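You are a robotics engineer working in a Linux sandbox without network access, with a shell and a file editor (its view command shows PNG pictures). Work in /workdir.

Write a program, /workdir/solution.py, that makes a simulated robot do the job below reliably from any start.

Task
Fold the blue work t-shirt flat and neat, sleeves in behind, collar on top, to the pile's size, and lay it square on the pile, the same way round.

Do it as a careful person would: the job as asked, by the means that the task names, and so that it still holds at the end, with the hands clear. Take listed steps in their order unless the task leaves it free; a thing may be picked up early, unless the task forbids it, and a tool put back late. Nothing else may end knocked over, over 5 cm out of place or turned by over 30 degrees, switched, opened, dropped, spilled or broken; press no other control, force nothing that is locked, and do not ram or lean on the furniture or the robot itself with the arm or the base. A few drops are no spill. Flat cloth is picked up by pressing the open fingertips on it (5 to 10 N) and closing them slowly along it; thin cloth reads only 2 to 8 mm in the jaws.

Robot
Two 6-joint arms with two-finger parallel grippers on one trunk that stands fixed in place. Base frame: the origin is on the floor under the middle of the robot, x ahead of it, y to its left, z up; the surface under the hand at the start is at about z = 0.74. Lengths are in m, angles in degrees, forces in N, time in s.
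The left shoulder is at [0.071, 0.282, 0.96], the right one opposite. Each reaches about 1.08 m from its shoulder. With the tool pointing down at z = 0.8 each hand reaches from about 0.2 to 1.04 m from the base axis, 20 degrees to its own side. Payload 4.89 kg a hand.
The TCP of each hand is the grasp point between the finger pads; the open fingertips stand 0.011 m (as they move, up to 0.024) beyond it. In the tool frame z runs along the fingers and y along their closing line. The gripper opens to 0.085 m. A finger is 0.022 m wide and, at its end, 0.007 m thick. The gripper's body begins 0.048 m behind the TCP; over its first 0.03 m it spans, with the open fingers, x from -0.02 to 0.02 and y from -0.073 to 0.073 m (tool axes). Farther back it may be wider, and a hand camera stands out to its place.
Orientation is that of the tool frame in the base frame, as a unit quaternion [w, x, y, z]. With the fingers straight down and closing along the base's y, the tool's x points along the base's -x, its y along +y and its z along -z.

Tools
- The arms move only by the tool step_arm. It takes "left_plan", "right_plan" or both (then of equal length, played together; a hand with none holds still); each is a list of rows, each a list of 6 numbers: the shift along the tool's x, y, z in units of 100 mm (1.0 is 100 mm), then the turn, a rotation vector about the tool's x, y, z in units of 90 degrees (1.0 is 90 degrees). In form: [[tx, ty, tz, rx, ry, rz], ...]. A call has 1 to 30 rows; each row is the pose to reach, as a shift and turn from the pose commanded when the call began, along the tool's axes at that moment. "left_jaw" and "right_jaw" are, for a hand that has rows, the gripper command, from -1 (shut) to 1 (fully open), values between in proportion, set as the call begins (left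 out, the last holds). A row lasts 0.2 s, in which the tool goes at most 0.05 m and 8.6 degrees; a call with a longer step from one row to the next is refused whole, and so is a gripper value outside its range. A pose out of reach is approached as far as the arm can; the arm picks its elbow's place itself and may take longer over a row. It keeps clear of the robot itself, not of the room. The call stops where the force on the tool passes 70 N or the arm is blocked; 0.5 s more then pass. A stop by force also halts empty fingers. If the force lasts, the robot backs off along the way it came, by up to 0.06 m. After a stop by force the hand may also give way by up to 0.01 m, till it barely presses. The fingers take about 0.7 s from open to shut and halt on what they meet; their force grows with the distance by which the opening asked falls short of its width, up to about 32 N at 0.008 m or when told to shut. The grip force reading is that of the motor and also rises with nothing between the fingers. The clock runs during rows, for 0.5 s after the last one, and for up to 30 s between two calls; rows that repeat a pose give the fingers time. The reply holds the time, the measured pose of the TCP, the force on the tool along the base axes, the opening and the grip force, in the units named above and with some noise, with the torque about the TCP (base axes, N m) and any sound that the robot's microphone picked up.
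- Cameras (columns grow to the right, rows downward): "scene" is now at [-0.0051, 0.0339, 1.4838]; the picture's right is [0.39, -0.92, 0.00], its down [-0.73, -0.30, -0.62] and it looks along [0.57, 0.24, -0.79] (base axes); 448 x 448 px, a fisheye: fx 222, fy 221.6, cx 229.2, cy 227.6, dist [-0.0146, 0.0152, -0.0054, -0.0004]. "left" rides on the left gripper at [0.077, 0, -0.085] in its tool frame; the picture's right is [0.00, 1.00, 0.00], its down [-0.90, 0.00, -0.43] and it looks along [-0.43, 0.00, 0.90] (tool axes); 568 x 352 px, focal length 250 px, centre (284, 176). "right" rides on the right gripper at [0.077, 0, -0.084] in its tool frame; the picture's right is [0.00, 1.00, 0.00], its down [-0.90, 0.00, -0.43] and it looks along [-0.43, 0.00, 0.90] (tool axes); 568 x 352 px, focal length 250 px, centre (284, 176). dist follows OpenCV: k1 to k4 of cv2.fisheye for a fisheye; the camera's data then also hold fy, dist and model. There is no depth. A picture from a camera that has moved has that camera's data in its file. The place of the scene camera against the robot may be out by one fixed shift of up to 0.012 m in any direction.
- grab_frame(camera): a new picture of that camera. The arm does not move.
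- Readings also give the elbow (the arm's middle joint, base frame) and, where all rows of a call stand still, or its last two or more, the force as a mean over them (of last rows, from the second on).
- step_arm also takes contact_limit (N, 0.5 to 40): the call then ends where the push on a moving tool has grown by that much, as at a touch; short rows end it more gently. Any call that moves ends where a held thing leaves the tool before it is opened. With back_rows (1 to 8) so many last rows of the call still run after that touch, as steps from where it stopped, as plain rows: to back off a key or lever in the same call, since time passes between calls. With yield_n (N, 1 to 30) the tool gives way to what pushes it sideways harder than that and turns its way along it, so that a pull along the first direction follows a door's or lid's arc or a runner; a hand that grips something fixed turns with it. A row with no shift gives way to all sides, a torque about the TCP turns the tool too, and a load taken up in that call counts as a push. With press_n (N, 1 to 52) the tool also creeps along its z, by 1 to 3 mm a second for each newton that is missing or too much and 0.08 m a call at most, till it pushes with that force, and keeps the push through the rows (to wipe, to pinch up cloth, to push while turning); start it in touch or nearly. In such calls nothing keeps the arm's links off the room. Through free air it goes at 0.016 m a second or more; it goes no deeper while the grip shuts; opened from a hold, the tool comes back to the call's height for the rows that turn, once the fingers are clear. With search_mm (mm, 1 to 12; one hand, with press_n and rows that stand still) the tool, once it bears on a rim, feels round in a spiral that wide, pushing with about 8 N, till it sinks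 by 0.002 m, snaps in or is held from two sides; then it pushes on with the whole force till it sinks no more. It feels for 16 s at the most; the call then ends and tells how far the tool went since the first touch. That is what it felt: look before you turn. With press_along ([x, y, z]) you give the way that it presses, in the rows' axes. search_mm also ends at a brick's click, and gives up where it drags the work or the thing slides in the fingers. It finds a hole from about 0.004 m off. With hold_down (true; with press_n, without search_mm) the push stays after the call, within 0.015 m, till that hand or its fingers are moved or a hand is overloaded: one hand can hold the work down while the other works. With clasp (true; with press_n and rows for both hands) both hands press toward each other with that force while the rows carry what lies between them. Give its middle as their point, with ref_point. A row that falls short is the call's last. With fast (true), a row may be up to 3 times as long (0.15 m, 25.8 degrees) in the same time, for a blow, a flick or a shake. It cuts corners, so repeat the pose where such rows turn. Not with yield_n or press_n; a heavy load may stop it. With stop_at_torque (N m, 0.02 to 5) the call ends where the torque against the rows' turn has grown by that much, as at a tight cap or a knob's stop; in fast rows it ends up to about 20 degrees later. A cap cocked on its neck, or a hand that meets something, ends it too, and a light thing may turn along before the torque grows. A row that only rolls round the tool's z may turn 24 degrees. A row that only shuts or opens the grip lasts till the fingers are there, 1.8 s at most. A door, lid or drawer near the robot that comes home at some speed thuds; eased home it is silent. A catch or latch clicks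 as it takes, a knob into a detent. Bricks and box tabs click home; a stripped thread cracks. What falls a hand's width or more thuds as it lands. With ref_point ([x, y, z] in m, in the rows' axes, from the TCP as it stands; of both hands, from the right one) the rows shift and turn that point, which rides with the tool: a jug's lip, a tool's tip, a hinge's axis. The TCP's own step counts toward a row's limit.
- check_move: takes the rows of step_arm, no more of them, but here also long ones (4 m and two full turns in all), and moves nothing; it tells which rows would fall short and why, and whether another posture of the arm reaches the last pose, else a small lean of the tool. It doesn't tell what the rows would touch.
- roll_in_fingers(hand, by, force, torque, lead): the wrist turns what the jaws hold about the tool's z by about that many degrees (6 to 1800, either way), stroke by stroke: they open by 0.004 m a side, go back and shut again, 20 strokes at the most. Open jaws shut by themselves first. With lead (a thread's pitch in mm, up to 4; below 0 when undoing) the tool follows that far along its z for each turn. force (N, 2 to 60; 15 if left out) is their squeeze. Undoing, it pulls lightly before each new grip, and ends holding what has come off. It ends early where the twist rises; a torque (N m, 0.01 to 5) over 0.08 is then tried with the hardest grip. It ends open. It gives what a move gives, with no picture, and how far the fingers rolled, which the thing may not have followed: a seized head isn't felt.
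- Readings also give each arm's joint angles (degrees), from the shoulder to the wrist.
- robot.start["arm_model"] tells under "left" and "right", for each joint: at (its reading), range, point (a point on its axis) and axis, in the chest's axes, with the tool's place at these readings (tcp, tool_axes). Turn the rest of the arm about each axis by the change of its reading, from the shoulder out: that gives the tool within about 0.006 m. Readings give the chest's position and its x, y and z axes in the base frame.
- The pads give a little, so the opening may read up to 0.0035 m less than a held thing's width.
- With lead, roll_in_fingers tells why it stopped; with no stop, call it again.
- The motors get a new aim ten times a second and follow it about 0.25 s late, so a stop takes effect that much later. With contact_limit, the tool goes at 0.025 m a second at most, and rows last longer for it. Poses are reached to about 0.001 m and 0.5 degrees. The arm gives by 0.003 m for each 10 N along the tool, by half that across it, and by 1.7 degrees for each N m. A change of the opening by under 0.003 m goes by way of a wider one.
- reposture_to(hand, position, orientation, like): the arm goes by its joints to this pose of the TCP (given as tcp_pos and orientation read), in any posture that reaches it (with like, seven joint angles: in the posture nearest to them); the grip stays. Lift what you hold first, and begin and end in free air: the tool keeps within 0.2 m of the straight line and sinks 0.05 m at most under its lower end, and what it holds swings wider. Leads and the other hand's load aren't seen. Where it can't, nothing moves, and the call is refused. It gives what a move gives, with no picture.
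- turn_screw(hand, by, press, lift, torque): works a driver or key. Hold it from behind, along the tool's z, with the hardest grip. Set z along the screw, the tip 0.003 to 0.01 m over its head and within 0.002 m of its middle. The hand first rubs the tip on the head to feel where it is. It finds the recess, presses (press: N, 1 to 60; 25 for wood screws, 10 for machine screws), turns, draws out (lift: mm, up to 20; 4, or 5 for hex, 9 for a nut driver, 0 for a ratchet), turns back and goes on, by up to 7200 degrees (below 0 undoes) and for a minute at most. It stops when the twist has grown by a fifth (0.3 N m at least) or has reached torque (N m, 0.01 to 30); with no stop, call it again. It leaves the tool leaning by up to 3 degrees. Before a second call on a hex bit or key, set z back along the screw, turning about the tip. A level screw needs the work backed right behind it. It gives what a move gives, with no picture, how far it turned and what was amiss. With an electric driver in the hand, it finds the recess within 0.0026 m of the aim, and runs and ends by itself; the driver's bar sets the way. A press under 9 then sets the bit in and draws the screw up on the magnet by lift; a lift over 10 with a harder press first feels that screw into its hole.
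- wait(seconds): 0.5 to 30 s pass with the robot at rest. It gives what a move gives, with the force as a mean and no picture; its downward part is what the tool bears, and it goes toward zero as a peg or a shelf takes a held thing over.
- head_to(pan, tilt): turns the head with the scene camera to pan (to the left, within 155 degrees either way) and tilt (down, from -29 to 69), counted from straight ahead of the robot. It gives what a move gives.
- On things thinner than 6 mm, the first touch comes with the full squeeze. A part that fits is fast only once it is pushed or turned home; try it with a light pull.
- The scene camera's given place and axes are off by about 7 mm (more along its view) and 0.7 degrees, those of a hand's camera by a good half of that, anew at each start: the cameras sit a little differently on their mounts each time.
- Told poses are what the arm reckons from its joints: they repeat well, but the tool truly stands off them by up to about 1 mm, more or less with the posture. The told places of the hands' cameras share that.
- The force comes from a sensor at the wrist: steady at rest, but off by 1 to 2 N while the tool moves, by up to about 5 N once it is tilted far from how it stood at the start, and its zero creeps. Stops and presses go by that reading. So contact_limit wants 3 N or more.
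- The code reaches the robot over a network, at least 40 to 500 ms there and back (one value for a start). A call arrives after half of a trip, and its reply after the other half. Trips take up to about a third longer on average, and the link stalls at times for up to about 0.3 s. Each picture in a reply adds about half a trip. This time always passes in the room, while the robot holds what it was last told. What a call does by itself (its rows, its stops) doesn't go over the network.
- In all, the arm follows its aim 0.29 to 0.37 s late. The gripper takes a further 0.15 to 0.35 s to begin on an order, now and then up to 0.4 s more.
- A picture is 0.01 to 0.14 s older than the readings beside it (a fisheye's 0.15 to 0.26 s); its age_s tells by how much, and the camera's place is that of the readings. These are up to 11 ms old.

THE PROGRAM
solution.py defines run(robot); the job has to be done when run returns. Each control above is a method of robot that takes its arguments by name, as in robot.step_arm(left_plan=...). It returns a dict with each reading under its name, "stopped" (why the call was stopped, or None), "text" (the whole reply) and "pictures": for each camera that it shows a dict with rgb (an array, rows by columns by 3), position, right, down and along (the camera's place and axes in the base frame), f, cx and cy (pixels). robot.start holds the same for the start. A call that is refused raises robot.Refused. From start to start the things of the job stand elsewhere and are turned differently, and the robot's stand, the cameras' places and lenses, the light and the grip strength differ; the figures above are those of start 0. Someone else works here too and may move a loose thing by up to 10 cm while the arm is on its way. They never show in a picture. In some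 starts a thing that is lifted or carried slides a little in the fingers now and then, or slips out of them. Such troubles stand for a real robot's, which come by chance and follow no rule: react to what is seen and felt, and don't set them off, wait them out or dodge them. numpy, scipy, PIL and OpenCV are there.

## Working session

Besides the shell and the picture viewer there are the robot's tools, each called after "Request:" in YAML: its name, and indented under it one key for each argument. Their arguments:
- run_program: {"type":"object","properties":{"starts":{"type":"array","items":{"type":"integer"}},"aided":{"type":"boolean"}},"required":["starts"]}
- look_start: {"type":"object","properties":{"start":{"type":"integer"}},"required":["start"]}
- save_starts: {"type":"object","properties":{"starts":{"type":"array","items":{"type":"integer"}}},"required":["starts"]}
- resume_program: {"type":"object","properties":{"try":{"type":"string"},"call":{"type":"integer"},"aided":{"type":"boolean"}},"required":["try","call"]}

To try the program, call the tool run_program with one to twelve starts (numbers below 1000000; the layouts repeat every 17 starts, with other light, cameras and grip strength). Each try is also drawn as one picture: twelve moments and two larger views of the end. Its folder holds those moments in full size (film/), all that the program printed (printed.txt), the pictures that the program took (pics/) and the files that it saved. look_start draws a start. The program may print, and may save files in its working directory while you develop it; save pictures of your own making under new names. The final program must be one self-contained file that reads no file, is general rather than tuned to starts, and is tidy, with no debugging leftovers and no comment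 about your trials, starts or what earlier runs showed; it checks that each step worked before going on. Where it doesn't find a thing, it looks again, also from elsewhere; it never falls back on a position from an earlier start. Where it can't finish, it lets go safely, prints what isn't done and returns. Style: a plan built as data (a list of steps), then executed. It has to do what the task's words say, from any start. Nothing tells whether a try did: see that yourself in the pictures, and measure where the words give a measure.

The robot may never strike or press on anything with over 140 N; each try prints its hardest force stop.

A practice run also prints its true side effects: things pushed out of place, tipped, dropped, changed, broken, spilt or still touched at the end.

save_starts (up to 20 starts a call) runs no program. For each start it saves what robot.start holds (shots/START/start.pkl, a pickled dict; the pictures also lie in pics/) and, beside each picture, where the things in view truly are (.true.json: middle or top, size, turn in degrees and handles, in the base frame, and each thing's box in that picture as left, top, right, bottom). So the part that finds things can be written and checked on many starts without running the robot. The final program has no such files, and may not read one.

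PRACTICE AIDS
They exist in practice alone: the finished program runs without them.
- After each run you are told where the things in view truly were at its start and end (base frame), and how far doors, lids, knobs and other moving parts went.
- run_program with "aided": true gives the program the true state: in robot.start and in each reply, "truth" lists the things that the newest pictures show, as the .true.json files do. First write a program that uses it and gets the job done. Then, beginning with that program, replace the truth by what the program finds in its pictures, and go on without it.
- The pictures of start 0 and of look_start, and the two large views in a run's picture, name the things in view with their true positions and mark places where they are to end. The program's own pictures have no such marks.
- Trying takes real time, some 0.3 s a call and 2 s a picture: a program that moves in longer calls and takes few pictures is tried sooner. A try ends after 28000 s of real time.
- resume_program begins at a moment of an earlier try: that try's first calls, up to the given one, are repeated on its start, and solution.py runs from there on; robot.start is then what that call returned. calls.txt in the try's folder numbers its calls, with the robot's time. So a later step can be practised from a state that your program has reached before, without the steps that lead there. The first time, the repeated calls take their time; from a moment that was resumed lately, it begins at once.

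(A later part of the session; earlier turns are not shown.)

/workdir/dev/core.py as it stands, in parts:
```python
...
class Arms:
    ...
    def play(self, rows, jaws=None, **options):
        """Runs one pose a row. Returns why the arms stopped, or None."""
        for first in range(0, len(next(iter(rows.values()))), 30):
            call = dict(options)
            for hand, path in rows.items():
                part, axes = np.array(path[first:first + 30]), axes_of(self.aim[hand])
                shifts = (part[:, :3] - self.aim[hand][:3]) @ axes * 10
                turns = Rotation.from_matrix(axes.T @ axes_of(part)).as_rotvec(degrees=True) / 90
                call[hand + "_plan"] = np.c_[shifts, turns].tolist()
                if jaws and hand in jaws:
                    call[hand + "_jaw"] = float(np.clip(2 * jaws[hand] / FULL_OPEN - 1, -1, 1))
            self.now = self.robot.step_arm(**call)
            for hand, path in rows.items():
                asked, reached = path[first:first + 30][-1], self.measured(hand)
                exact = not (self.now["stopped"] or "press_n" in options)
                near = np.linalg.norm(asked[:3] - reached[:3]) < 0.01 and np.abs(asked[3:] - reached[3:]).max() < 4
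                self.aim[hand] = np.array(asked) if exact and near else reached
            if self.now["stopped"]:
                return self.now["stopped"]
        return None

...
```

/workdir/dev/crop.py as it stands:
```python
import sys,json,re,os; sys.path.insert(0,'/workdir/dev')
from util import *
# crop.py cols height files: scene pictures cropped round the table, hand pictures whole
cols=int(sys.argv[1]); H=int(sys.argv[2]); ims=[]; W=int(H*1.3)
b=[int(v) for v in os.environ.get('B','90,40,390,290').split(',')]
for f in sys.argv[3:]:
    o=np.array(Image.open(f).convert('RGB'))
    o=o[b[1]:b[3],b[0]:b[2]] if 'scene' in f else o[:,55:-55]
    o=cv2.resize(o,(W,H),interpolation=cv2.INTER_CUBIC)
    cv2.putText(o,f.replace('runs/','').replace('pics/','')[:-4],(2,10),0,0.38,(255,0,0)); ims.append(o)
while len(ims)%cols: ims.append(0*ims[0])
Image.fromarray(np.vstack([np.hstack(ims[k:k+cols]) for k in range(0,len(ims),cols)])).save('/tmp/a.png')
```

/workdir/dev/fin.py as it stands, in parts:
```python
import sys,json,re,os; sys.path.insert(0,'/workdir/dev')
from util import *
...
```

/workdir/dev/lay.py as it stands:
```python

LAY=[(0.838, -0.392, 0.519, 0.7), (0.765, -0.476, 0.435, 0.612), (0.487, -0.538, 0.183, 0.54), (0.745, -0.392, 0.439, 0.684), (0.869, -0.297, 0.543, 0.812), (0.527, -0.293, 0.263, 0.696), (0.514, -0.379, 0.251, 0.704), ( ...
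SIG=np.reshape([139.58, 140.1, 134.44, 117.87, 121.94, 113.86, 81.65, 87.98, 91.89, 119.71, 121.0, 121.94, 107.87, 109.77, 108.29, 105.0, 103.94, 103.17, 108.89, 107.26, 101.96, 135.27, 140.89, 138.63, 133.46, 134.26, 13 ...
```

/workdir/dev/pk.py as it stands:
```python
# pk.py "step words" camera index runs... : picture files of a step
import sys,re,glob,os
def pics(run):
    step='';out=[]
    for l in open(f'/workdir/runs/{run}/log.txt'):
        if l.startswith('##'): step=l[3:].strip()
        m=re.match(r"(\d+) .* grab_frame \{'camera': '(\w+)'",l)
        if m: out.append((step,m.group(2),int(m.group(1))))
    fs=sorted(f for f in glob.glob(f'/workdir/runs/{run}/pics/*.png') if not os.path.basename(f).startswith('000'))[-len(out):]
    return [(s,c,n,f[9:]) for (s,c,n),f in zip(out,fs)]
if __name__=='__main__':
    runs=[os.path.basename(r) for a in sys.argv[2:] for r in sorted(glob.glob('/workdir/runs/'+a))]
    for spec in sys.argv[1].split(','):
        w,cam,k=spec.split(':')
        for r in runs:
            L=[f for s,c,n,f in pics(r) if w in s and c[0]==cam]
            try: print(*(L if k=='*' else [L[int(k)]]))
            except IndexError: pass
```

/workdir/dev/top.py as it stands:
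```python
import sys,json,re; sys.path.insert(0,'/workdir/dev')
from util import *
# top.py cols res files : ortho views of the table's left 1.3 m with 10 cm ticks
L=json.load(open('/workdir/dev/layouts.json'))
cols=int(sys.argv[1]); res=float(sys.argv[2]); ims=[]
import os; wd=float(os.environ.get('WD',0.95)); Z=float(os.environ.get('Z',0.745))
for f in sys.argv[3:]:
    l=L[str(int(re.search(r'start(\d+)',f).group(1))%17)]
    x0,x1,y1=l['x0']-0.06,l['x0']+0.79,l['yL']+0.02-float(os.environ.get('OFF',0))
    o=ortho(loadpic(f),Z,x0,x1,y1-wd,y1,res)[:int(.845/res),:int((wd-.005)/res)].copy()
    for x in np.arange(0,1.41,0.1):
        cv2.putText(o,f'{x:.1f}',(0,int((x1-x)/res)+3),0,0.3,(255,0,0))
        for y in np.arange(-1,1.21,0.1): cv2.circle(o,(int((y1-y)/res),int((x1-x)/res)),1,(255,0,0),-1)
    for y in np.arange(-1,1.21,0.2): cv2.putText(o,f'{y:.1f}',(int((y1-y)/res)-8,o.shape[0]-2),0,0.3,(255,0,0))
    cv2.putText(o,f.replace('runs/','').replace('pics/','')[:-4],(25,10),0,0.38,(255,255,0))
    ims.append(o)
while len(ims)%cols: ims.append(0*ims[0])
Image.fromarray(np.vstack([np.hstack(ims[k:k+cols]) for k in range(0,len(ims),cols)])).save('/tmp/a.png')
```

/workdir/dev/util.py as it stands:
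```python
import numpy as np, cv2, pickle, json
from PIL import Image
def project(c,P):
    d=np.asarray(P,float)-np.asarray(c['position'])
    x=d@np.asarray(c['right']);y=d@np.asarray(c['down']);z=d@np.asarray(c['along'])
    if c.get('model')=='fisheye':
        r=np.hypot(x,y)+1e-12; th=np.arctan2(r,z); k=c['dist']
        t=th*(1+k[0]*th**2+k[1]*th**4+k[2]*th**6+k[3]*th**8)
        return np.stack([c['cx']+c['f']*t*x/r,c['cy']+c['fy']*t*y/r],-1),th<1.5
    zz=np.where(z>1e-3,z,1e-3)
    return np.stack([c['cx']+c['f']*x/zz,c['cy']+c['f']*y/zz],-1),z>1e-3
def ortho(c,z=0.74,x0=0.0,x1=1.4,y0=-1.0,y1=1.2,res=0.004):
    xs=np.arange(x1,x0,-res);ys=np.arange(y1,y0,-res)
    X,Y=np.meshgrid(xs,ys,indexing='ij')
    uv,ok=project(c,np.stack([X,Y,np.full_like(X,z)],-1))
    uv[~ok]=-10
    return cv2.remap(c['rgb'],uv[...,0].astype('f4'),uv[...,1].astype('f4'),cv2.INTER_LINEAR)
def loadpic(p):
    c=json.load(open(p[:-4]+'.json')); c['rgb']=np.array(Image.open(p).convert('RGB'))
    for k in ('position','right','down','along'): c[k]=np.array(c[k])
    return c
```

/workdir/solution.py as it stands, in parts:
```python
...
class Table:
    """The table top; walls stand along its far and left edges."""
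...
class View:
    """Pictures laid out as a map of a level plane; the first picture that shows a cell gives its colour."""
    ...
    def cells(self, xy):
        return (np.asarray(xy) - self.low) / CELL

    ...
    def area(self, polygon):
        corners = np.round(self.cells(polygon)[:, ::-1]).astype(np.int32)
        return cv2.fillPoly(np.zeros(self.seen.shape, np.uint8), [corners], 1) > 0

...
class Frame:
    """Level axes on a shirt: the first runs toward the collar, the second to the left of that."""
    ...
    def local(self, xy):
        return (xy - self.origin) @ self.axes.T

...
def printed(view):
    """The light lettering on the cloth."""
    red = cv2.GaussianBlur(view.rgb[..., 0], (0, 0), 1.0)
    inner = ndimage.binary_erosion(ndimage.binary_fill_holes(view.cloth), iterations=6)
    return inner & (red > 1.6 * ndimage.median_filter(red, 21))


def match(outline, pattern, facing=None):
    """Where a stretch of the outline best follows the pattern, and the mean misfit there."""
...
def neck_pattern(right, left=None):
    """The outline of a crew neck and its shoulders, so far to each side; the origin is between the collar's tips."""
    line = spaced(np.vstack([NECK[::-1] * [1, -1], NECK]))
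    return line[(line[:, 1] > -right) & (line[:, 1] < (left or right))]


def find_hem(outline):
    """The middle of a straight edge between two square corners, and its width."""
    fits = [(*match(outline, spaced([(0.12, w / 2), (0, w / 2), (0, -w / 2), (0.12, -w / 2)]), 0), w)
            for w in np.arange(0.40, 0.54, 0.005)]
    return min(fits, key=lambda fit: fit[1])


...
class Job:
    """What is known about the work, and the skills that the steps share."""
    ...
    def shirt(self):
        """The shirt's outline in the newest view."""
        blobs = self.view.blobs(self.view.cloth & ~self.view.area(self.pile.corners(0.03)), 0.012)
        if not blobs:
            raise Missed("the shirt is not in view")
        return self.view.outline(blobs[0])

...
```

View /tmp/a.png

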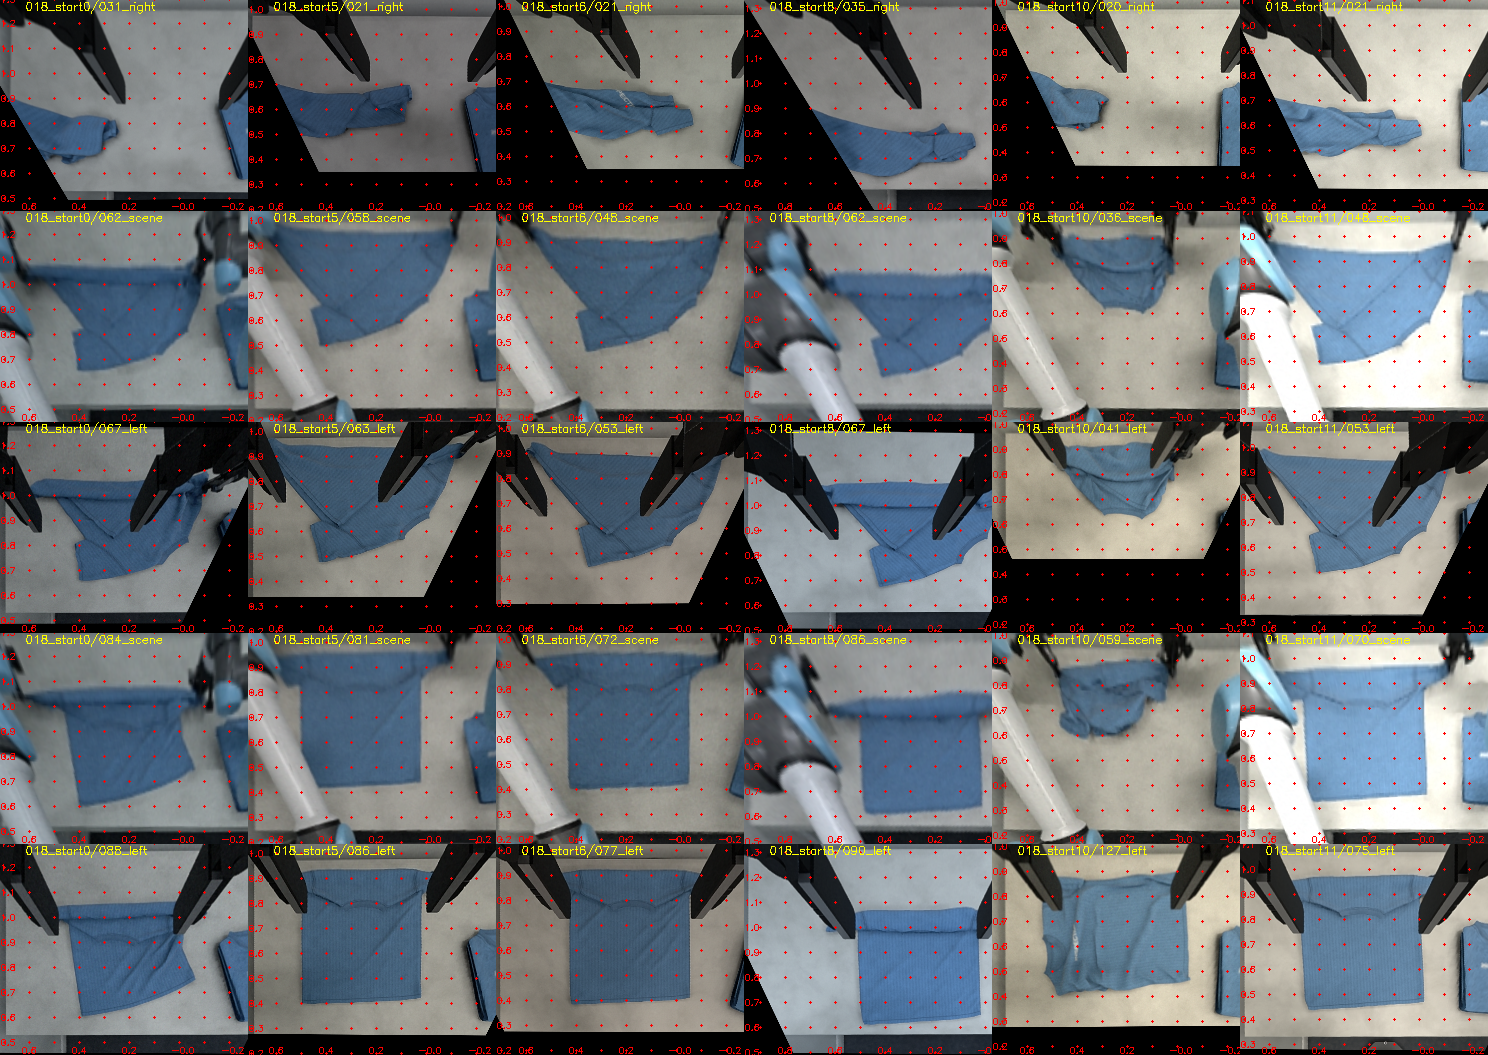

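```bash
cd /workdir && rm -f /tmp/a.png; for r in runs/018_*; do echo $r; sed -n '/## pinch a corner/,/## trail/p' $r/log.txt | grep -v "^@\|^#" | sed "s/_plan//g; s/step_arm//; s/'//g; s/, /,/g; s/0\././g; s/{.*}//" | cut -c1-150 | awk 'NR==3 || NR>6' | head -7; done; ls runs/018_start10/film; python3 dev/crop.py 4 280 $(python3 dev/pk.py "pinch a corner:l:1" "018_*")
```

```text
runs/018_start0
8 [11r 9.4s] grab_frame  taken ([[.584,.108,.742],[.717,.069,.741],[.622,-.017,.743],[.654,.136,.741]],[.853,.029,.749],.13,.881)
12 [29r 16.2s]   l:[.599,.098,.766] F[-.3,.5,4.5] w.04 
13 [56r 19.0s]   l:[.599,.096,.768] F[-1.6,-1.8,7.2] w.0044 
14 [112r 23.9s]   l:[.702,.076,1.577] F[-2.2,-.4,-3.1] w.0044 
15 [124r 25.7s]   r:[.685,-.406,1.239] F[-.1,-.3,.2] w.0852 
16 [128r 25.7s] grab_frame  taken ([[.712,.068,1.554],[.679,.037,1.188],[.772,.13,.889],[.703,.023,1.49]],[.711,.068,1.172],.06,1.591)
17 [149r 29.2s]   r:[.828,-.404,.83] F[-.3,-.2,.5] w.0852 
runs/018_start10
8 [9r 8.1s] grab_frame  taken ([[.368,.093,.742],[.503,.061,.741],[.412,-.029,.743],[.436,.125,.741]],[.64,.028,.749],.13,.881)
12 [27r 14.6s]   l:[.387,.082,.766] F[-.9,.7,6.3] w.04 
13 [59r 17.6s]   l:[.387,.082,.768] F[-1.0,-2.0,8.1] w.0037 
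14 [115r 22.6s]   l:[.55,.146,1.577] F[.4,-.5,-.8] w.0037 
runs/018_start11
8 [8r 6.1s] grab_frame  taken ([[.436,.127,.742],[.567,.083,.741],[.469,.001,.743],[.506,.153,.741]],[.701,.038,.749],.13,.881)
12 [22r 11.1s]   l:[.449,.116,.765] F[-.4,.9,2.3] w.0403 
13 [29r 12.0s]   l:[.449,.116,.765] F[-.5,1.2,4.7] w.0403 
14 [56r 15.1s]   l:[.449,.115,.767] F[-.2,-1.3,7.5] w.0043 
15 [105r 19.8s]   l:[.553,.139,1.577] F[.5,.4,-1.9] w.004 
runs/018_start15
8 [10r 7.0s] grab_frame  taken ([[.338,-.034,.742],[.476,-.039,.741],[.405,-.145,.743],[.398,.011,.741]],[.617,-.044,.749],.13,.881)
12 [27r 12.2s]   l:[.354,-.04,.766] F[-.3,.9,4.9] w.04 
13 [53r 14.8s]   l:[.355,-.041,.767] F[-.3,-.7,8.2] w.004 
14 [104r 19.6s]   l:[.549,.139,1.578] F[-2.1,2.6,-.7] w.004 
runs/018_start2
8 [9r 7.0s] grab_frame  taken ([[.283,-.127,.742],[.411,-.177,.741],[.309,-.254,.743],[.354,-.105,.741]],[.544,-.229,.749],.13,.881)
12 [22r 11.8s]   l:[.294,-.133,.766] F[.6,.1,3.1] w.0409 
13 [30r 12.7s]   l:[.294,-.133,.765] F[-.2,.3,6.6] w.0412 
14 [82r 18.4s]   l:[.293,-.134,.767] F[-.5,-2.8,7.1] w.0068 
15 [98r 19.9s]   l:[.293,-.134,.893] F[-.5,.2,.2] w.0 stopped in row 5 (left hand): the held thing left the tool; the commanded pose is now the measur
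16 [100r 19.9s] grab_frame  taken ([[.265,-.115,.756],[.411,-.177,.741],[.309,-.254,.742],[.354,-.103,.741]],[.544,-.229,.749],.13,.878)
runs/018_start5
8 [9r 7.7s] grab_frame  taken ([[.275,-.014,.742],[.413,-.022,.741],[.34,-.127,.743],[.336,.029,.741]],[.555,-.03,.749],.13,.881)
12 [25r 13.4s]   l:[.292,-.026,.766] F[-.3,-.1,3.3] w.0404 
13 [33r 14.4s]   l:[.292,-.026,.765] F[-.9,.2,4.8] w.0404 
14 [63r 17.5s]   l:[.292,-.026,.766] F[.9,3.4,7.9] w.004 
15 [120r 22.4s]   l:[.555,.175,1.575] F[.1,.8,-1.4] w.004 
runs/018_start6
8 [10r 7.2s] grab_frame  taken ([[.398,.096,.742],[.53,.054,.741],[.433,-.03,.743],[.468,.123,.741]],[.665,.011,.749],.13,.881)
12 [24r 11.8s]   l:[.406,.087,.766] F[-.2,.6,2.2] w.0403 
13 [30r 12.8s]   l:[.406,.086,.765] F[-.2,.5,4.6] w.0403 
14 [57r 16.0s]   l:[.406,.086,.767] F[-1.3,-1.0,7.1] w.0036 
15 [102r 2.6s]   l:[.554,.095,1.577] F[-.1,-.3,-1.1] w.0036 
runs/018_start8
10 [14r 12.6s] grab_frame  taken ([[.701,.37,.742],[.828,.316,.741],[.723,.242,.743],[.773,.39,.741]],[.958,.26,.749],.13,.881)
14 [36r 19.8s]   l:[.708,.36,.766] F[.8,.5,3.0] w.0399 
15 [46r 21.1s]   l:[.708,.36,.765] F[-.2,-.1,5.9] w.0399 
16 [73r 24.1s]   l:[.709,.359,.768] F[-.2,-1.4,7.4] w.0036 
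17 [116r 29.1s]   l:[.7,.421,1.578] F[-.1,1.0,-2.1] w.0032 
18 [129r 31.4s]   r:[.61,-.122,1.24] F[-.2,.4,-1.3] w.0853 
19 [131r 31.4s] grab_frame  taken ([[.714,.425,1.555],[.742,.512,1.175],[.785,.348,.832],[.732,.461,1.052]],[.752,.433,.908],.07,1.587)
00_0s.png
01_6s.png
02_32s.png
03_55s.png
04_66s.png
05_90s.png
06_110s.png
07_132s.png
08_158s.png
09_172s.png
10_216s.png
11_229s.png
```

View /tmp/a.png

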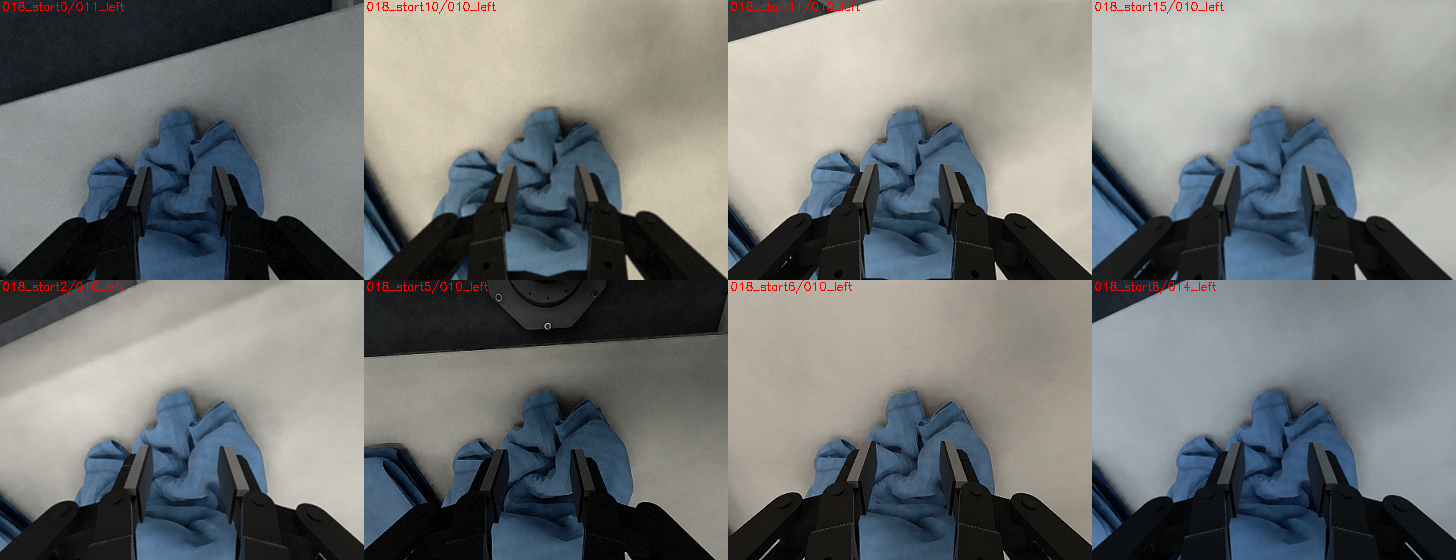

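```bash
cd /workdir && cat > dev/off.py <<'E'
# offline helpers: rebuild a job's view from a logged picture
import sys,re,glob,os; sys.path.insert(0,'/workdir'); sys.path.insert(0,'/workdir/dev')
import numpy as np, cv2
from PIL import Image
from util import loadpic
from pk import pics
import solution as S
from solution import *
def state(run,n):
    st=None
    for l in open(f'/workdir/runs/{run}/log.txt'):
        if l.startswith('@') and int(l.split()[1])<n: st=eval(l.split(' ',2)[2])
    return st
def jobs(words,cam,k,pat,z=0.745):
    for r in sorted(sum([glob.glob('/workdir/runs/'+p) for p in pat.split()],[])):
        r=os.path.basename(r)
        L=[(n,f) for s,c,n,f in pics(r) if words in s and c[0]==cam]
        for n,f in (L if k=='*' else L[k:k+1 or None]):
            st=state(r,n)
            j=Job.__new__(Job); T,P=st[1],st[2]; j.table=Table(*T); j.pile=Frame(P[:2],P[2],np.array(P[3:5]))
            j.cam=loadpic('/workdir/'+f)
            j.view=View([j.cam],(T[0]-0.06,T[2]),(T[1]+0.03,T[3]+0.03),z); j.name=f[5:-4].replace('pics/','')
            yield j
def show(ims,cols,scale=1):
    h=max(i.shape[0] for i in ims); w=max(i.shape[1] for i in ims); out=[]
    for i in ims:
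        i=np.asarray(i,float)
        if i.ndim==2: i=np.dstack([i]*3)
        o=np.zeros((h,w,3),np.uint8); o[:i.shape[0],:i.shape[1]]=np.clip(i[::-1,::-1]*230,0,255); out.append(o)
    while len(out)%cols: out.append(0*out[0])
    o=np.vstack([np.hstack(out[k:k+cols]) for k in range(0,len(out),cols)])
    Image.fromarray(cv2.resize(o,None,fx=scale,fy=scale,interpolation=cv2.INTER_AREA if scale<1 else cv2.INTER_CUBIC)).save('/tmp/a.png')
E
cat > /tmp/t.py <<'E'
import sys; sys.path.insert(0,'/workdir/dev')
from off import *
ims=[]
for j in jobs('shoulder on','l',0,'018_*'):
    o=j.shirt(); neck,m=match(o,neck_pattern(0.18),0); n2,m2=match(o,neck_pattern(0.14),0)
    p=printed(j.view)&j.view.area(o)
    print(j.name,round(m,4),round(m2,4),neck.origin,round(neck.angle),p.sum(), neck.local(j.view.xy[p].mean(0)) if p.any() else None)
    im=j.view.rgb.copy(); im[p]=(1,0,0); c=np.round(j.view.cells(o)).astype(int); im[c[:,0],c[:,1]]=(0,1,0); ims.append(im[:,-400:])
for j in jobs('open the shirt','s','*','018_*'):
    h,m,w=find_hem(j.shirt()); print(j.name,round(m,4),round(w,3),round(h.angle),end=' | ')
print()
for j in jobs('pinch the hem','l',0,'018_*'):
    h,m,w=find_hem(j.shirt()); print(j.name,round(m,4),round(w,3),round(h.angle))
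show(ims,3)
E
rm -f /tmp/a.png; python3 /tmp/t.py; grep -A4 "## pinch the shoulder" runs/018_start6/log.txt | cut -c1-250
```

```text
018_start0/105_left 0.0041 0.0032 [0.94  0.149] 3 222 [-0.176  0.013]
018_start10/144_left 0.0121 0.0078 [0.707 0.046] 0 0 None
018_start11/092_left 0.0034 0.0029 [0.966 0.143] 1 170 [-0.188  0.007]
018_start5/103_left 0.0038 0.0033 [0.96  0.149] -1 232 [-0.184  0.017]
018_start6/097_left 0.0081 0.0075 [0.942 0.027] -12 218 [-0.183  0.089]
018_start8/106_left 0.0038 0.0035 [0.935 0.151] 2 178 [-0.182  0.017]
018_start0/062_scene 0.019 0.44 17 | 018_start0/065_scene 0.0188 0.44 17 | 018_start0/084_scene 0.0084 0.46 18 | 018_start10/036_scene 0.0204 0.425 -36 | 018_start10/039_scene 0.0198 0.42 -38 | 018_start10/059_scene 0.0259 0.4 40 | 018_start10/062_scene 0.026 0.41 27 | 018_start10/077_scene 0.013 0.425 -26 | 018_start10/080_scene 0.0124 0.425 -26 | 018_start10/102_scene 0.0223 0.54 -33 | 018_start10/105_scene 0.0253 0.54 -36 | 018_start10/123_scene 0.0083 0.54 4 | 018_start11/048_scene 0.0218 0.46 21 | 018_start11/051_scene 0.0216 0.465 21 | 018_start11/070_scene 0.0041 0.465 4 | 018_start15/052_scene 0.0231 0.54 -2 | 018_start15/055_scene 0.0231 0.54 -2 | 018_start15/075_scene 0.0225 0.51 25 | 018_start15/078_scene 0.0224 0.505 25 | 018_start15/094_scene 0.0181 0.52 -6 | 018_start15/097_scene 0.0182 0.52 -6 | 018_start15/117_scene 0.0179 0.54 25 | 018_start15/120_scene 0.0179 0.54 25 | 018_start15/133_scene 0.0357 0.54 -5 | 018_start15/136_scene 0.0365 0.54 -5 | 018_start15/154_scene 0.0199 0.52 -40 | 018_start15/157_scene 0.0191 0.515 -40 | 018_start15/169_scene 0.0231 0.54 0 | 018_start15/172_scene 0.023 0.54 0 | 018_start5/058_scene 0.0207 0.455 20 | 018_start5/061_scene 0.0205 0.455 20 | 018_start5/081_scene 0.0092 0.42 3 | 018_start6/048_scene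 0.021 0.45 19 | 018_start6/051_scene 0.0211 0.445 19 | 018_start6/072_scene 0.0035 0.47 2 | 018_start8/062_scene 0.0222 0.465 23 | 018_start8/065_scene 0.0222 0.465 23 | 018_start8/086_scene 0.0049 0.46 4 | 
018_start0/088_left 0.0076 0.455 18
018_start10/127_left 0.0082 0.54 6
018_start11/075_left 0.0034 0.465 4
018_start5/086_left 0.0028 0.47 3
018_start6/077_left 0.0033 0.47 3
018_start8/090_left 0.004 0.465 4
## pinch the shoulder on the first fold line
@ 78 ('pinch the shoulder on the first fold line', [0.2275, 0.99, -0.697, 0.7155], [0.5059, -0.3831, -14.7324, 0.3591, 0.2755], ['right'])
79 [888r 131.9s] step_arm {'fast': True, 'left_plan': 5, 'left_jaw': 1.0} l:[0.626, 0.094, 1.187] F[0.1, 0.9, -0.6] w0.0853 
80 [890r 131.9s] grab_frame {'camera': 'left'} taken ([[0.309, 0.312, 0.741], [0.308, -0.088, 0.814], [0.815, -0.093, 0.741], [0.788, 0.362, 0.741]], [0.938, 0.158, 0.742], 0.87, 0.839)
81 [892r 131.9s] grab_frame {'camera': 'scene'} taken ([[0.309, 0.312, 0.741], [0.308, -0.088, 0.814], [0.815, -0.093, 0.741], [0.788, 0.362, 0.741]], [0.938, 0.158, 0.742], 0.87, 0.839)
```

View /tmp/a.png

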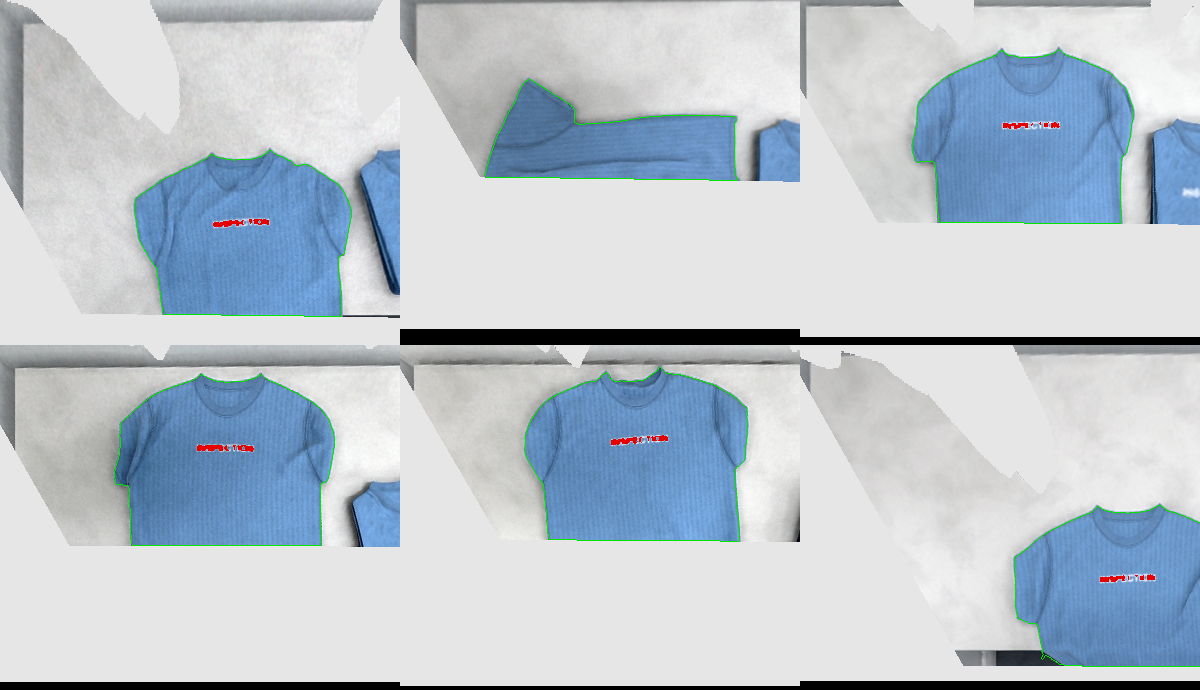

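```bash
cd /workdir && cat dev/m11.py dev/mock.py dev/ten.py; python3 dev/ten.py runs/018_start{0,5,8,11} 2>&1 | cut -c1-400 | head -30
```

```text
import sys,json,os,time,traceback; sys.path.insert(0,'/workdir/dev'); os.chdir('/tmp')
os.environ['OMP_NUM_THREADS']=os.environ['OPENBLAS_NUM_THREADS']='1'
from mock import *
exec(open('/workdir/dev/lay.py').read())
HALF=np.vstack([[(0,0.235),(0.385,0.235),(0.37,0.275),(0.51,0.335)],S.NECK[::-1]+[0.66,0]])
SH=np.vstack([HALF*[1,-1],HALF[::-1]])
def ring(P): P=np.array(P,float); return S.spaced(np.vstack([P,P[:1]]))
def one(n):
    import io,contextlib; out=io.StringIO()
    with contextlib.redirect_stdout(out):
        tr=json.load(open(f'/workdir/shots/{n}/pics/000_scene.true.json'))['things']; _,_,x0,yl=LAY[n]
        p=max((t for t in tr if t['name'].startswith('folded')),key=lambda t:t['centre'][2])
        m=Mock(n); m.table=S.Table(x0,x0+.75,yl-1.4,yl); job=S.Job(m); st={}
        st['pile']=S.Frame(p['centre'][:2],p['yaw']+90,np.array([.372,.286]))
        S.find_table=lambda *a:m.table; S.find_pile=lambda v:st['pile']
        class V: 
            seen=cloth=np.ones((2,2),bool); xy=np.zeros((2,2,2)); area=lambda s,o:s.seen
        def pic(*a,**k): job.view=V(); return job.view
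        job.picture=pic; S.printed=lambda v:v.seen; job.shirt=lambda:st['o']
        A=np.array(tr[0]['own_corners'][0][:2]); st['o']=ring([A,A+[.2,-.15],A+[.2,.05]])
        job.arms.force=lambda h:np.array([*S.direction(job.held_line()[1]+90)*-S.SIDE[h]*max(job.held_line()[2]-(st.get('w',.7) if step is S.open_out else .25 if step is S.lay_on_pile else .59),0)*60,7*(job.arms.aim[h][2]<.77)])
        sp=S.spread
        def spread(job):
            sp(job); c,_,w=job.held_line(); f=max(x0+.12,.46)
            if 'w' not in st: st['o']=ring([c+[0,-.35],c+[0,.35],[f+.05,c[1]+.12]]); st['w']=.64
            else: st['o']=ring([c+[0,-.235],c+[0,.235],[f,c[1]+.235],[f,c[1]-.235]])
        S.spread=spread
        rel=job.release
        def release(*a,**k): st['h']={h:job.arms.aim[h].copy() for h in S.HANDS}; rel(*a,**k)
        job.release=release
        cg=S.choose_grasps
        def choose(*a,**k):
            g,c=cg(*a,**k)
            if c>40 and sys._getframe(1).f_code.co_name=='pinch': print('  ',step.__name__,'cost',round(c) if c<1e9 else c,*[np.round(v,2) for v in g.values()])
            return g,c
        S.choose_grasps=choose
        def put(ang,lo,hi,slack=0):
            F=S.Frame(st['h']['right'][:2],ang); P=ring(SH); P[:,1]=np.clip(P[:,1],lo,hi)
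            st['o']=ring(F.origin+(P+[-.016-slack,.148])@F.axes)
        if hasattr(S,'push_pile'):
            pp=S.push_pile
            def push(job,axis,shift,turn):
                pp(job,axis,shift,turn); P=st['pile']; st['pile']=S.Frame(P.origin+shift*P.axes[axis],P.angle+turn,P.size); print('   push',axis,round(shift,3))
            S.push_pile=push
            sl=S.slide_pile
            def slide(job,shift,turn):
                P=st['pile']; st['pile']=S.Frame(P.origin+shift,P.angle+turn,P.size); print('   slide',shift.round(2),turn); sl(job,shift,turn)
            S.slide_pile=slide
        print('layout',n); t=time.time()
        for name,step,*_ in S.PLAN:
            try: step(job)
            except Exception as e:
                print('   FAIL',name,repr(e),[f.lineno for f in traceback.extract_tb(e.__traceback__)][1:]); break
            if step is S.trail: c=job.arms.aim['left'][:2]; st['o']=ring([c+[0,-.43],c+[.1,0],c-[.1,0]])
            if step is S.lay_face_up: put(0,-1,1,job.arms.aim['right'][2]-.79)
            if step is S.lay_sideways: st['h']=dict(job.arms.aim); put(90,-.15,1)
            if step is S.fold_first_side: put(90,-.15,1)
            if step is S.fold_second_side: st['h']['right'][0]+=.29; put(90,-.15,.14)
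        print('   calls',m.n,round(m.st['time']),'cpu',round(time.time()-t,1))
from multiprocessing import Pool
with Pool(4,maxtasksperchild=1) as P:
    for o in P.imap(one,[int(a) for a in sys.argv[1:]] or range(17)): print(o,end='')
"""kinematic mock: checks rows, ease and gap"""
import sys,pickle; sys.path.insert(0,'/workdir')
import numpy as np, solution as S
from scipy.spatial.transform import Rotation as R
class Mock:
    class Refused(Exception): pass
    def __init__(s,n):
        s.start=pickle.load(open(f'/workdir/shots/{n}/start.pkl','rb')); s.st={k:v for k,v in s.start.items() if k!='pictures'}; s.st['text']=''; s.n=0; s.a=None
    def step_arm(s,**k):
        s.n+=1; P={}; 
        rows=len(k.get('left_plan') or k.get('right_plan')); st0=dict(s.st); worst={}
        for i in range(rows):
            for h in S.HANDS:
                if h+'_plan' in k:
                    w,x,y,z=st0[h+'_orientation']; A=R.from_quat([x,y,z,w]); r=np.array(k[h+'_plan'][i])
                    p=np.array(st0[h+'_tcp_pos'])+A.apply(r[:3]*0.1); B=A*R.from_rotvec(r[3:]*90,degrees=True)
                    w,x,y,z=s.st[h+'_orientation']; m=3 if k.get('fast') else 1
                    if np.linalg.norm(p-s.st[h+'_tcp_pos'])>0.05*m or np.degrees((R.from_quat([x,y,z,w]).inv()*B).magnitude())>8.6*m: print('call',s.n,'ROW TOO LONG')
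                    x,y,z,w=B.as_quat(); s.st[h+'_tcp_pos']=p.tolist(); s.st[h+'_orientation']=[w,x,y,z]
                    if h+'_jaw' in k: s.st[h+'_width']=max(0.003,(k[h+'_jaw']+1)/2*0.085)
            b=S.Arms.__new__(S.Arms); b.now=s.st; P={h:b.measured(h) for h in S.HANDS}
            for key,val in [(h,s.table.ease(h,P[h])+0.006) for h in P]+[('gap',S.arms_gap(P)-0.025)]:
                if val<worst.get(key,(0,))[0]: worst[key]=(round(float(val),3),i,rows)
        if worst: print('call',s.n,worst)
        s.st['time']+=rows*0.2+0.7; s.st['stopped']='touch' if 'contact_limit' in k else None
        return dict(s.st)
    def head_to(s,**k): s.n+=1; return dict(s.st)
    def grab_frame(s,**k): s.n+=1; return {'text':'','pictures':s.start['pictures']}
import sys,re,numpy as np
for run in sys.argv[1:]:
    print(run,end=': ')
    for l in open(f'/workdir/runs/{run}/log.txt'):
        if l.startswith('##'): print('|',end=' ')
        m=re.findall(r"[lr]:(\[.*?\]) F(\[.*?\]) w([\d.]+)",l)
        if len(m)==2 and max(float(x[2]) for x in m)<0.015:
            (p,f),(q,g)=[(np.array(eval(x[0])),np.array(eval(x[1]))) for x in m]
            if p[2]<0.772: continue
            d=p-q; w=np.linalg.norm(d); print(f"{w*100:.1f}:{(g-f)@d/w/2:.1f}",end=' ')
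    print()
runs/018_start0: Traceback (most recent call last):
  File "/workdir/dev/ten.py", line 4, in <module>
    for l in open(f'/workdir/runs/{run}/log.txt'):
             ~~~~^^^^^^^^^^^^^^^^^^^^^^^^^^^^^^^^
FileNotFoundError: [Errno 2] No such file or directory: '/workdir/runs/runs/018_start0/log.txt'
```

```bash
cd /workdir && python3 dev/ten.py 018_start{0,5,8,11,10,15} | cut -c1-700; rm -f /tmp/a.png; WD=0.9 python3 dev/top.py 4 0.0025 $(python3 dev/pk.py "sideways:s:0,second fold line:l:0" 018_start0 018_start5 018_start8 018_start11); head -1 runs/018_start{0,5,8,11}/printed.txt | grep pull
```

```text
018_start0: | | | | | | | 39.6:-0.0 41.5:0.2 43.5:0.1 45.4:0.3 47.1:0.5 48.6:0.2 50.7:0.1 53.0:0.2 55.2:0.2 57.7:0.4 59.5:0.5 61.5:0.6 63.0:0.8 64.3:1.0 65.6:1.2 67.0:2.0 67.6:1.2 56.5:0.3 59.3:0.6 61.4:0.6 64.0:0.8 66.0:0.9 67.8:1.8 67.9:0.8 | | 42.6:1.1 43.2:2.9 | | 57.7:0.4 61.8:0.6 65.5:4.1 65.5:3.7 65.8:3.9 | | 58.1:0.3 62.5:0.9 66.9:3.1 68.3:4.7 68.2:4.3 68.1:4.9 59.1:-0.9 | | 57.5:-0.2 61.8:0.5 66.2:2.5 67.5:3.4 67.7:3.3 67.5:2.9 57.9:-0.9 | | 24.3:-0.1 26.0:0.7 27.0:1.8 27.6:2.5 27.4:3.7 27.9:-1.0 27.7:1.0 | | 
018_start5: | | | | | | | 45.9:-0.1 48.2:0.6 49.3:0.3 51.1:0.5 52.5:0.8 53.5:0.6 55.0:0.6 56.4:0.6 57.8:0.7 59.0:0.6 60.5:0.8 61.6:0.5 63.4:0.7 64.6:0.9 65.8:0.7 67.2:1.0 68.6:1.0 70.0:1.0 71.3:0.8 72.7:1.2 74.2:1.2 73.9:-0.6 60.4:0.4 63.3:0.7 65.8:0.7 68.2:1.2 69.5:1.8 70.9:2.4 70.4:1.0 | | 43.9:-0.1 44.6:3.3 | | 57.4:0.3 61.4:0.8 64.6:1.3 66.5:3.3 66.5:2.7 67.2:3.5 59.3:-0.4 | | 57.6:0.3 61.9:1.0 66.5:2.8 71.2:10.7 71.1:10.1 71.3:10.9 59.1:-0.5 | | | 57.7:0.5 62.0:0.9 66.5:1.6 71.3:8.5 71.2:7.2 71.3:7.0 58.3:-0.2 | | 24.7:0.0 26.5:0.4 28.5:0.9 30.6:2.4 32.2:5.6 32.4:7.6 32.4:3.5 32.1:3.8 | | 
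018_start8: | | | | | | | 47.0:0.6 49.3:0.7 51.6:0.9 53.6:0.8 56.0:0.9 58.2:0.7 61.0:0.9 63.4:1.2 65.2:1.0 67.6:0.9 70.3:0.9 73.0:1.5 73.3:-0.4 59.5:0.4 62.2:1.1 63.8:1.0 65.6:1.0 67.5:1.3 68.9:1.6 70.3:1.7 71.7:1.9 71.6:1.0 | | 44.0:2.5 44.2:3.3 | | 58.0:0.8 62.0:0.9 66.2:2.9 66.2:2.4 | | 57.9:0.8 62.2:0.9 66.7:5.9 66.7:5.8 | | | 
018_start11: | | | | | | | 47.5:-0.2 49.9:0.0 52.0:-0.1 54.4:0.1 56.5:0.2 58.6:-0.2 61.5:0.9 62.8:0.1 65.3:0.5 66.9:0.3 68.9:0.4 70.9:0.7 72.3:0.6 73.9:0.9 74.4:0.5 59.9:0.0 62.9:0.5 65.1:0.3 67.6:0.7 69.3:1.4 70.6:1.5 70.6:1.2 | | 43.8:2.7 44.2:2.7 | | 57.7:-0.2 61.7:0.6 64.2:0.8 66.4:1.6 67.7:3.2 67.7:2.8 68.0:2.7 59.2:-0.8 | | 57.5:0.1 61.9:0.6 66.4:3.2 66.5:2.1 66.9:2.4 59.1:-1.1 | | 59.4:-0.3 63.8:2.3 65.1:3.5 65.1:2.4 65.1:2.4 59.9:-1.4 | | | 
018_start10: | | | | | | | 39.6:-0.3 41.4:0.8 42.3:0.4 43.4:1.1 44.0:-0.5 39.6:0.6 41.7:1.4 42.5:1.5 43.3:1.7 44.2:1.8 45.1:2.6 45.4:2.0 40.3:3.7 42.1:7.9 41.6:5.3 56.6:0.4 59.4:1.1 61.0:0.7 63.4:1.1 65.2:0.8 67.4:1.5 68.8:1.4 70.2:1.5 71.6:2.2 71.6:1.1 47.7:0.3 50.1:0.5 52.1:1.1 53.3:1.5 54.2:1.4 55.4:1.7 56.0:1.4 | | 51.6:0.5 51.7:0.2 | 
018_start15: | | | | | | | 39.5:-0.2 41.4:0.4 42.6:0.5 43.6:0.2 45.0:0.4 46.3:0.8 47.3:0.5 48.4:0.4 49.8:0.5 51.1:0.5 52.3:0.6 53.3:0.4 54.9:1.0 56.0:0.5 57.5:0.7 58.7:0.7 59.9:0.5 61.3:1.0 62.5:1.3 63.2:0.2 57.0:0.3 59.7:0.8 61.8:0.7 63.9:1.0 65.7:1.1 67.0:1.8 67.1:0.4 50.3:-0.0 52.7:0.7 54.0:1.2 54.9:1.7 55.0:0.2 60.3:0.1 63.1:0.7 65.0:0.7 66.9:0.8 68.7:0.6 70.9:0.9 72.4:1.2 73.8:1.9 73.7:1.0 57.5:-0.1 60.3:1.4 60.4:0.9 59.9:0.2 62.8:0.6 65.0:0.9 66.6:0.3 69.6:0.7 71.8:1.2 73.2:1.7 73.3:0.4 57.6:0.2 60.3:1.7 60.6:0.9 
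{'pull': 3, 'xpull': 2, 'xc': 0, 'xo': 0.03}
{'pull': 5, 'xpull': 4, 'xc': 0, 'xo': 0.04}
{'pull': 4, 'xpull': 2, 'xc': 0, 'xo': 0.04}
{'pull': 3, 'xpull': 2, 'xc': 0, 'xo': 0.04}
```

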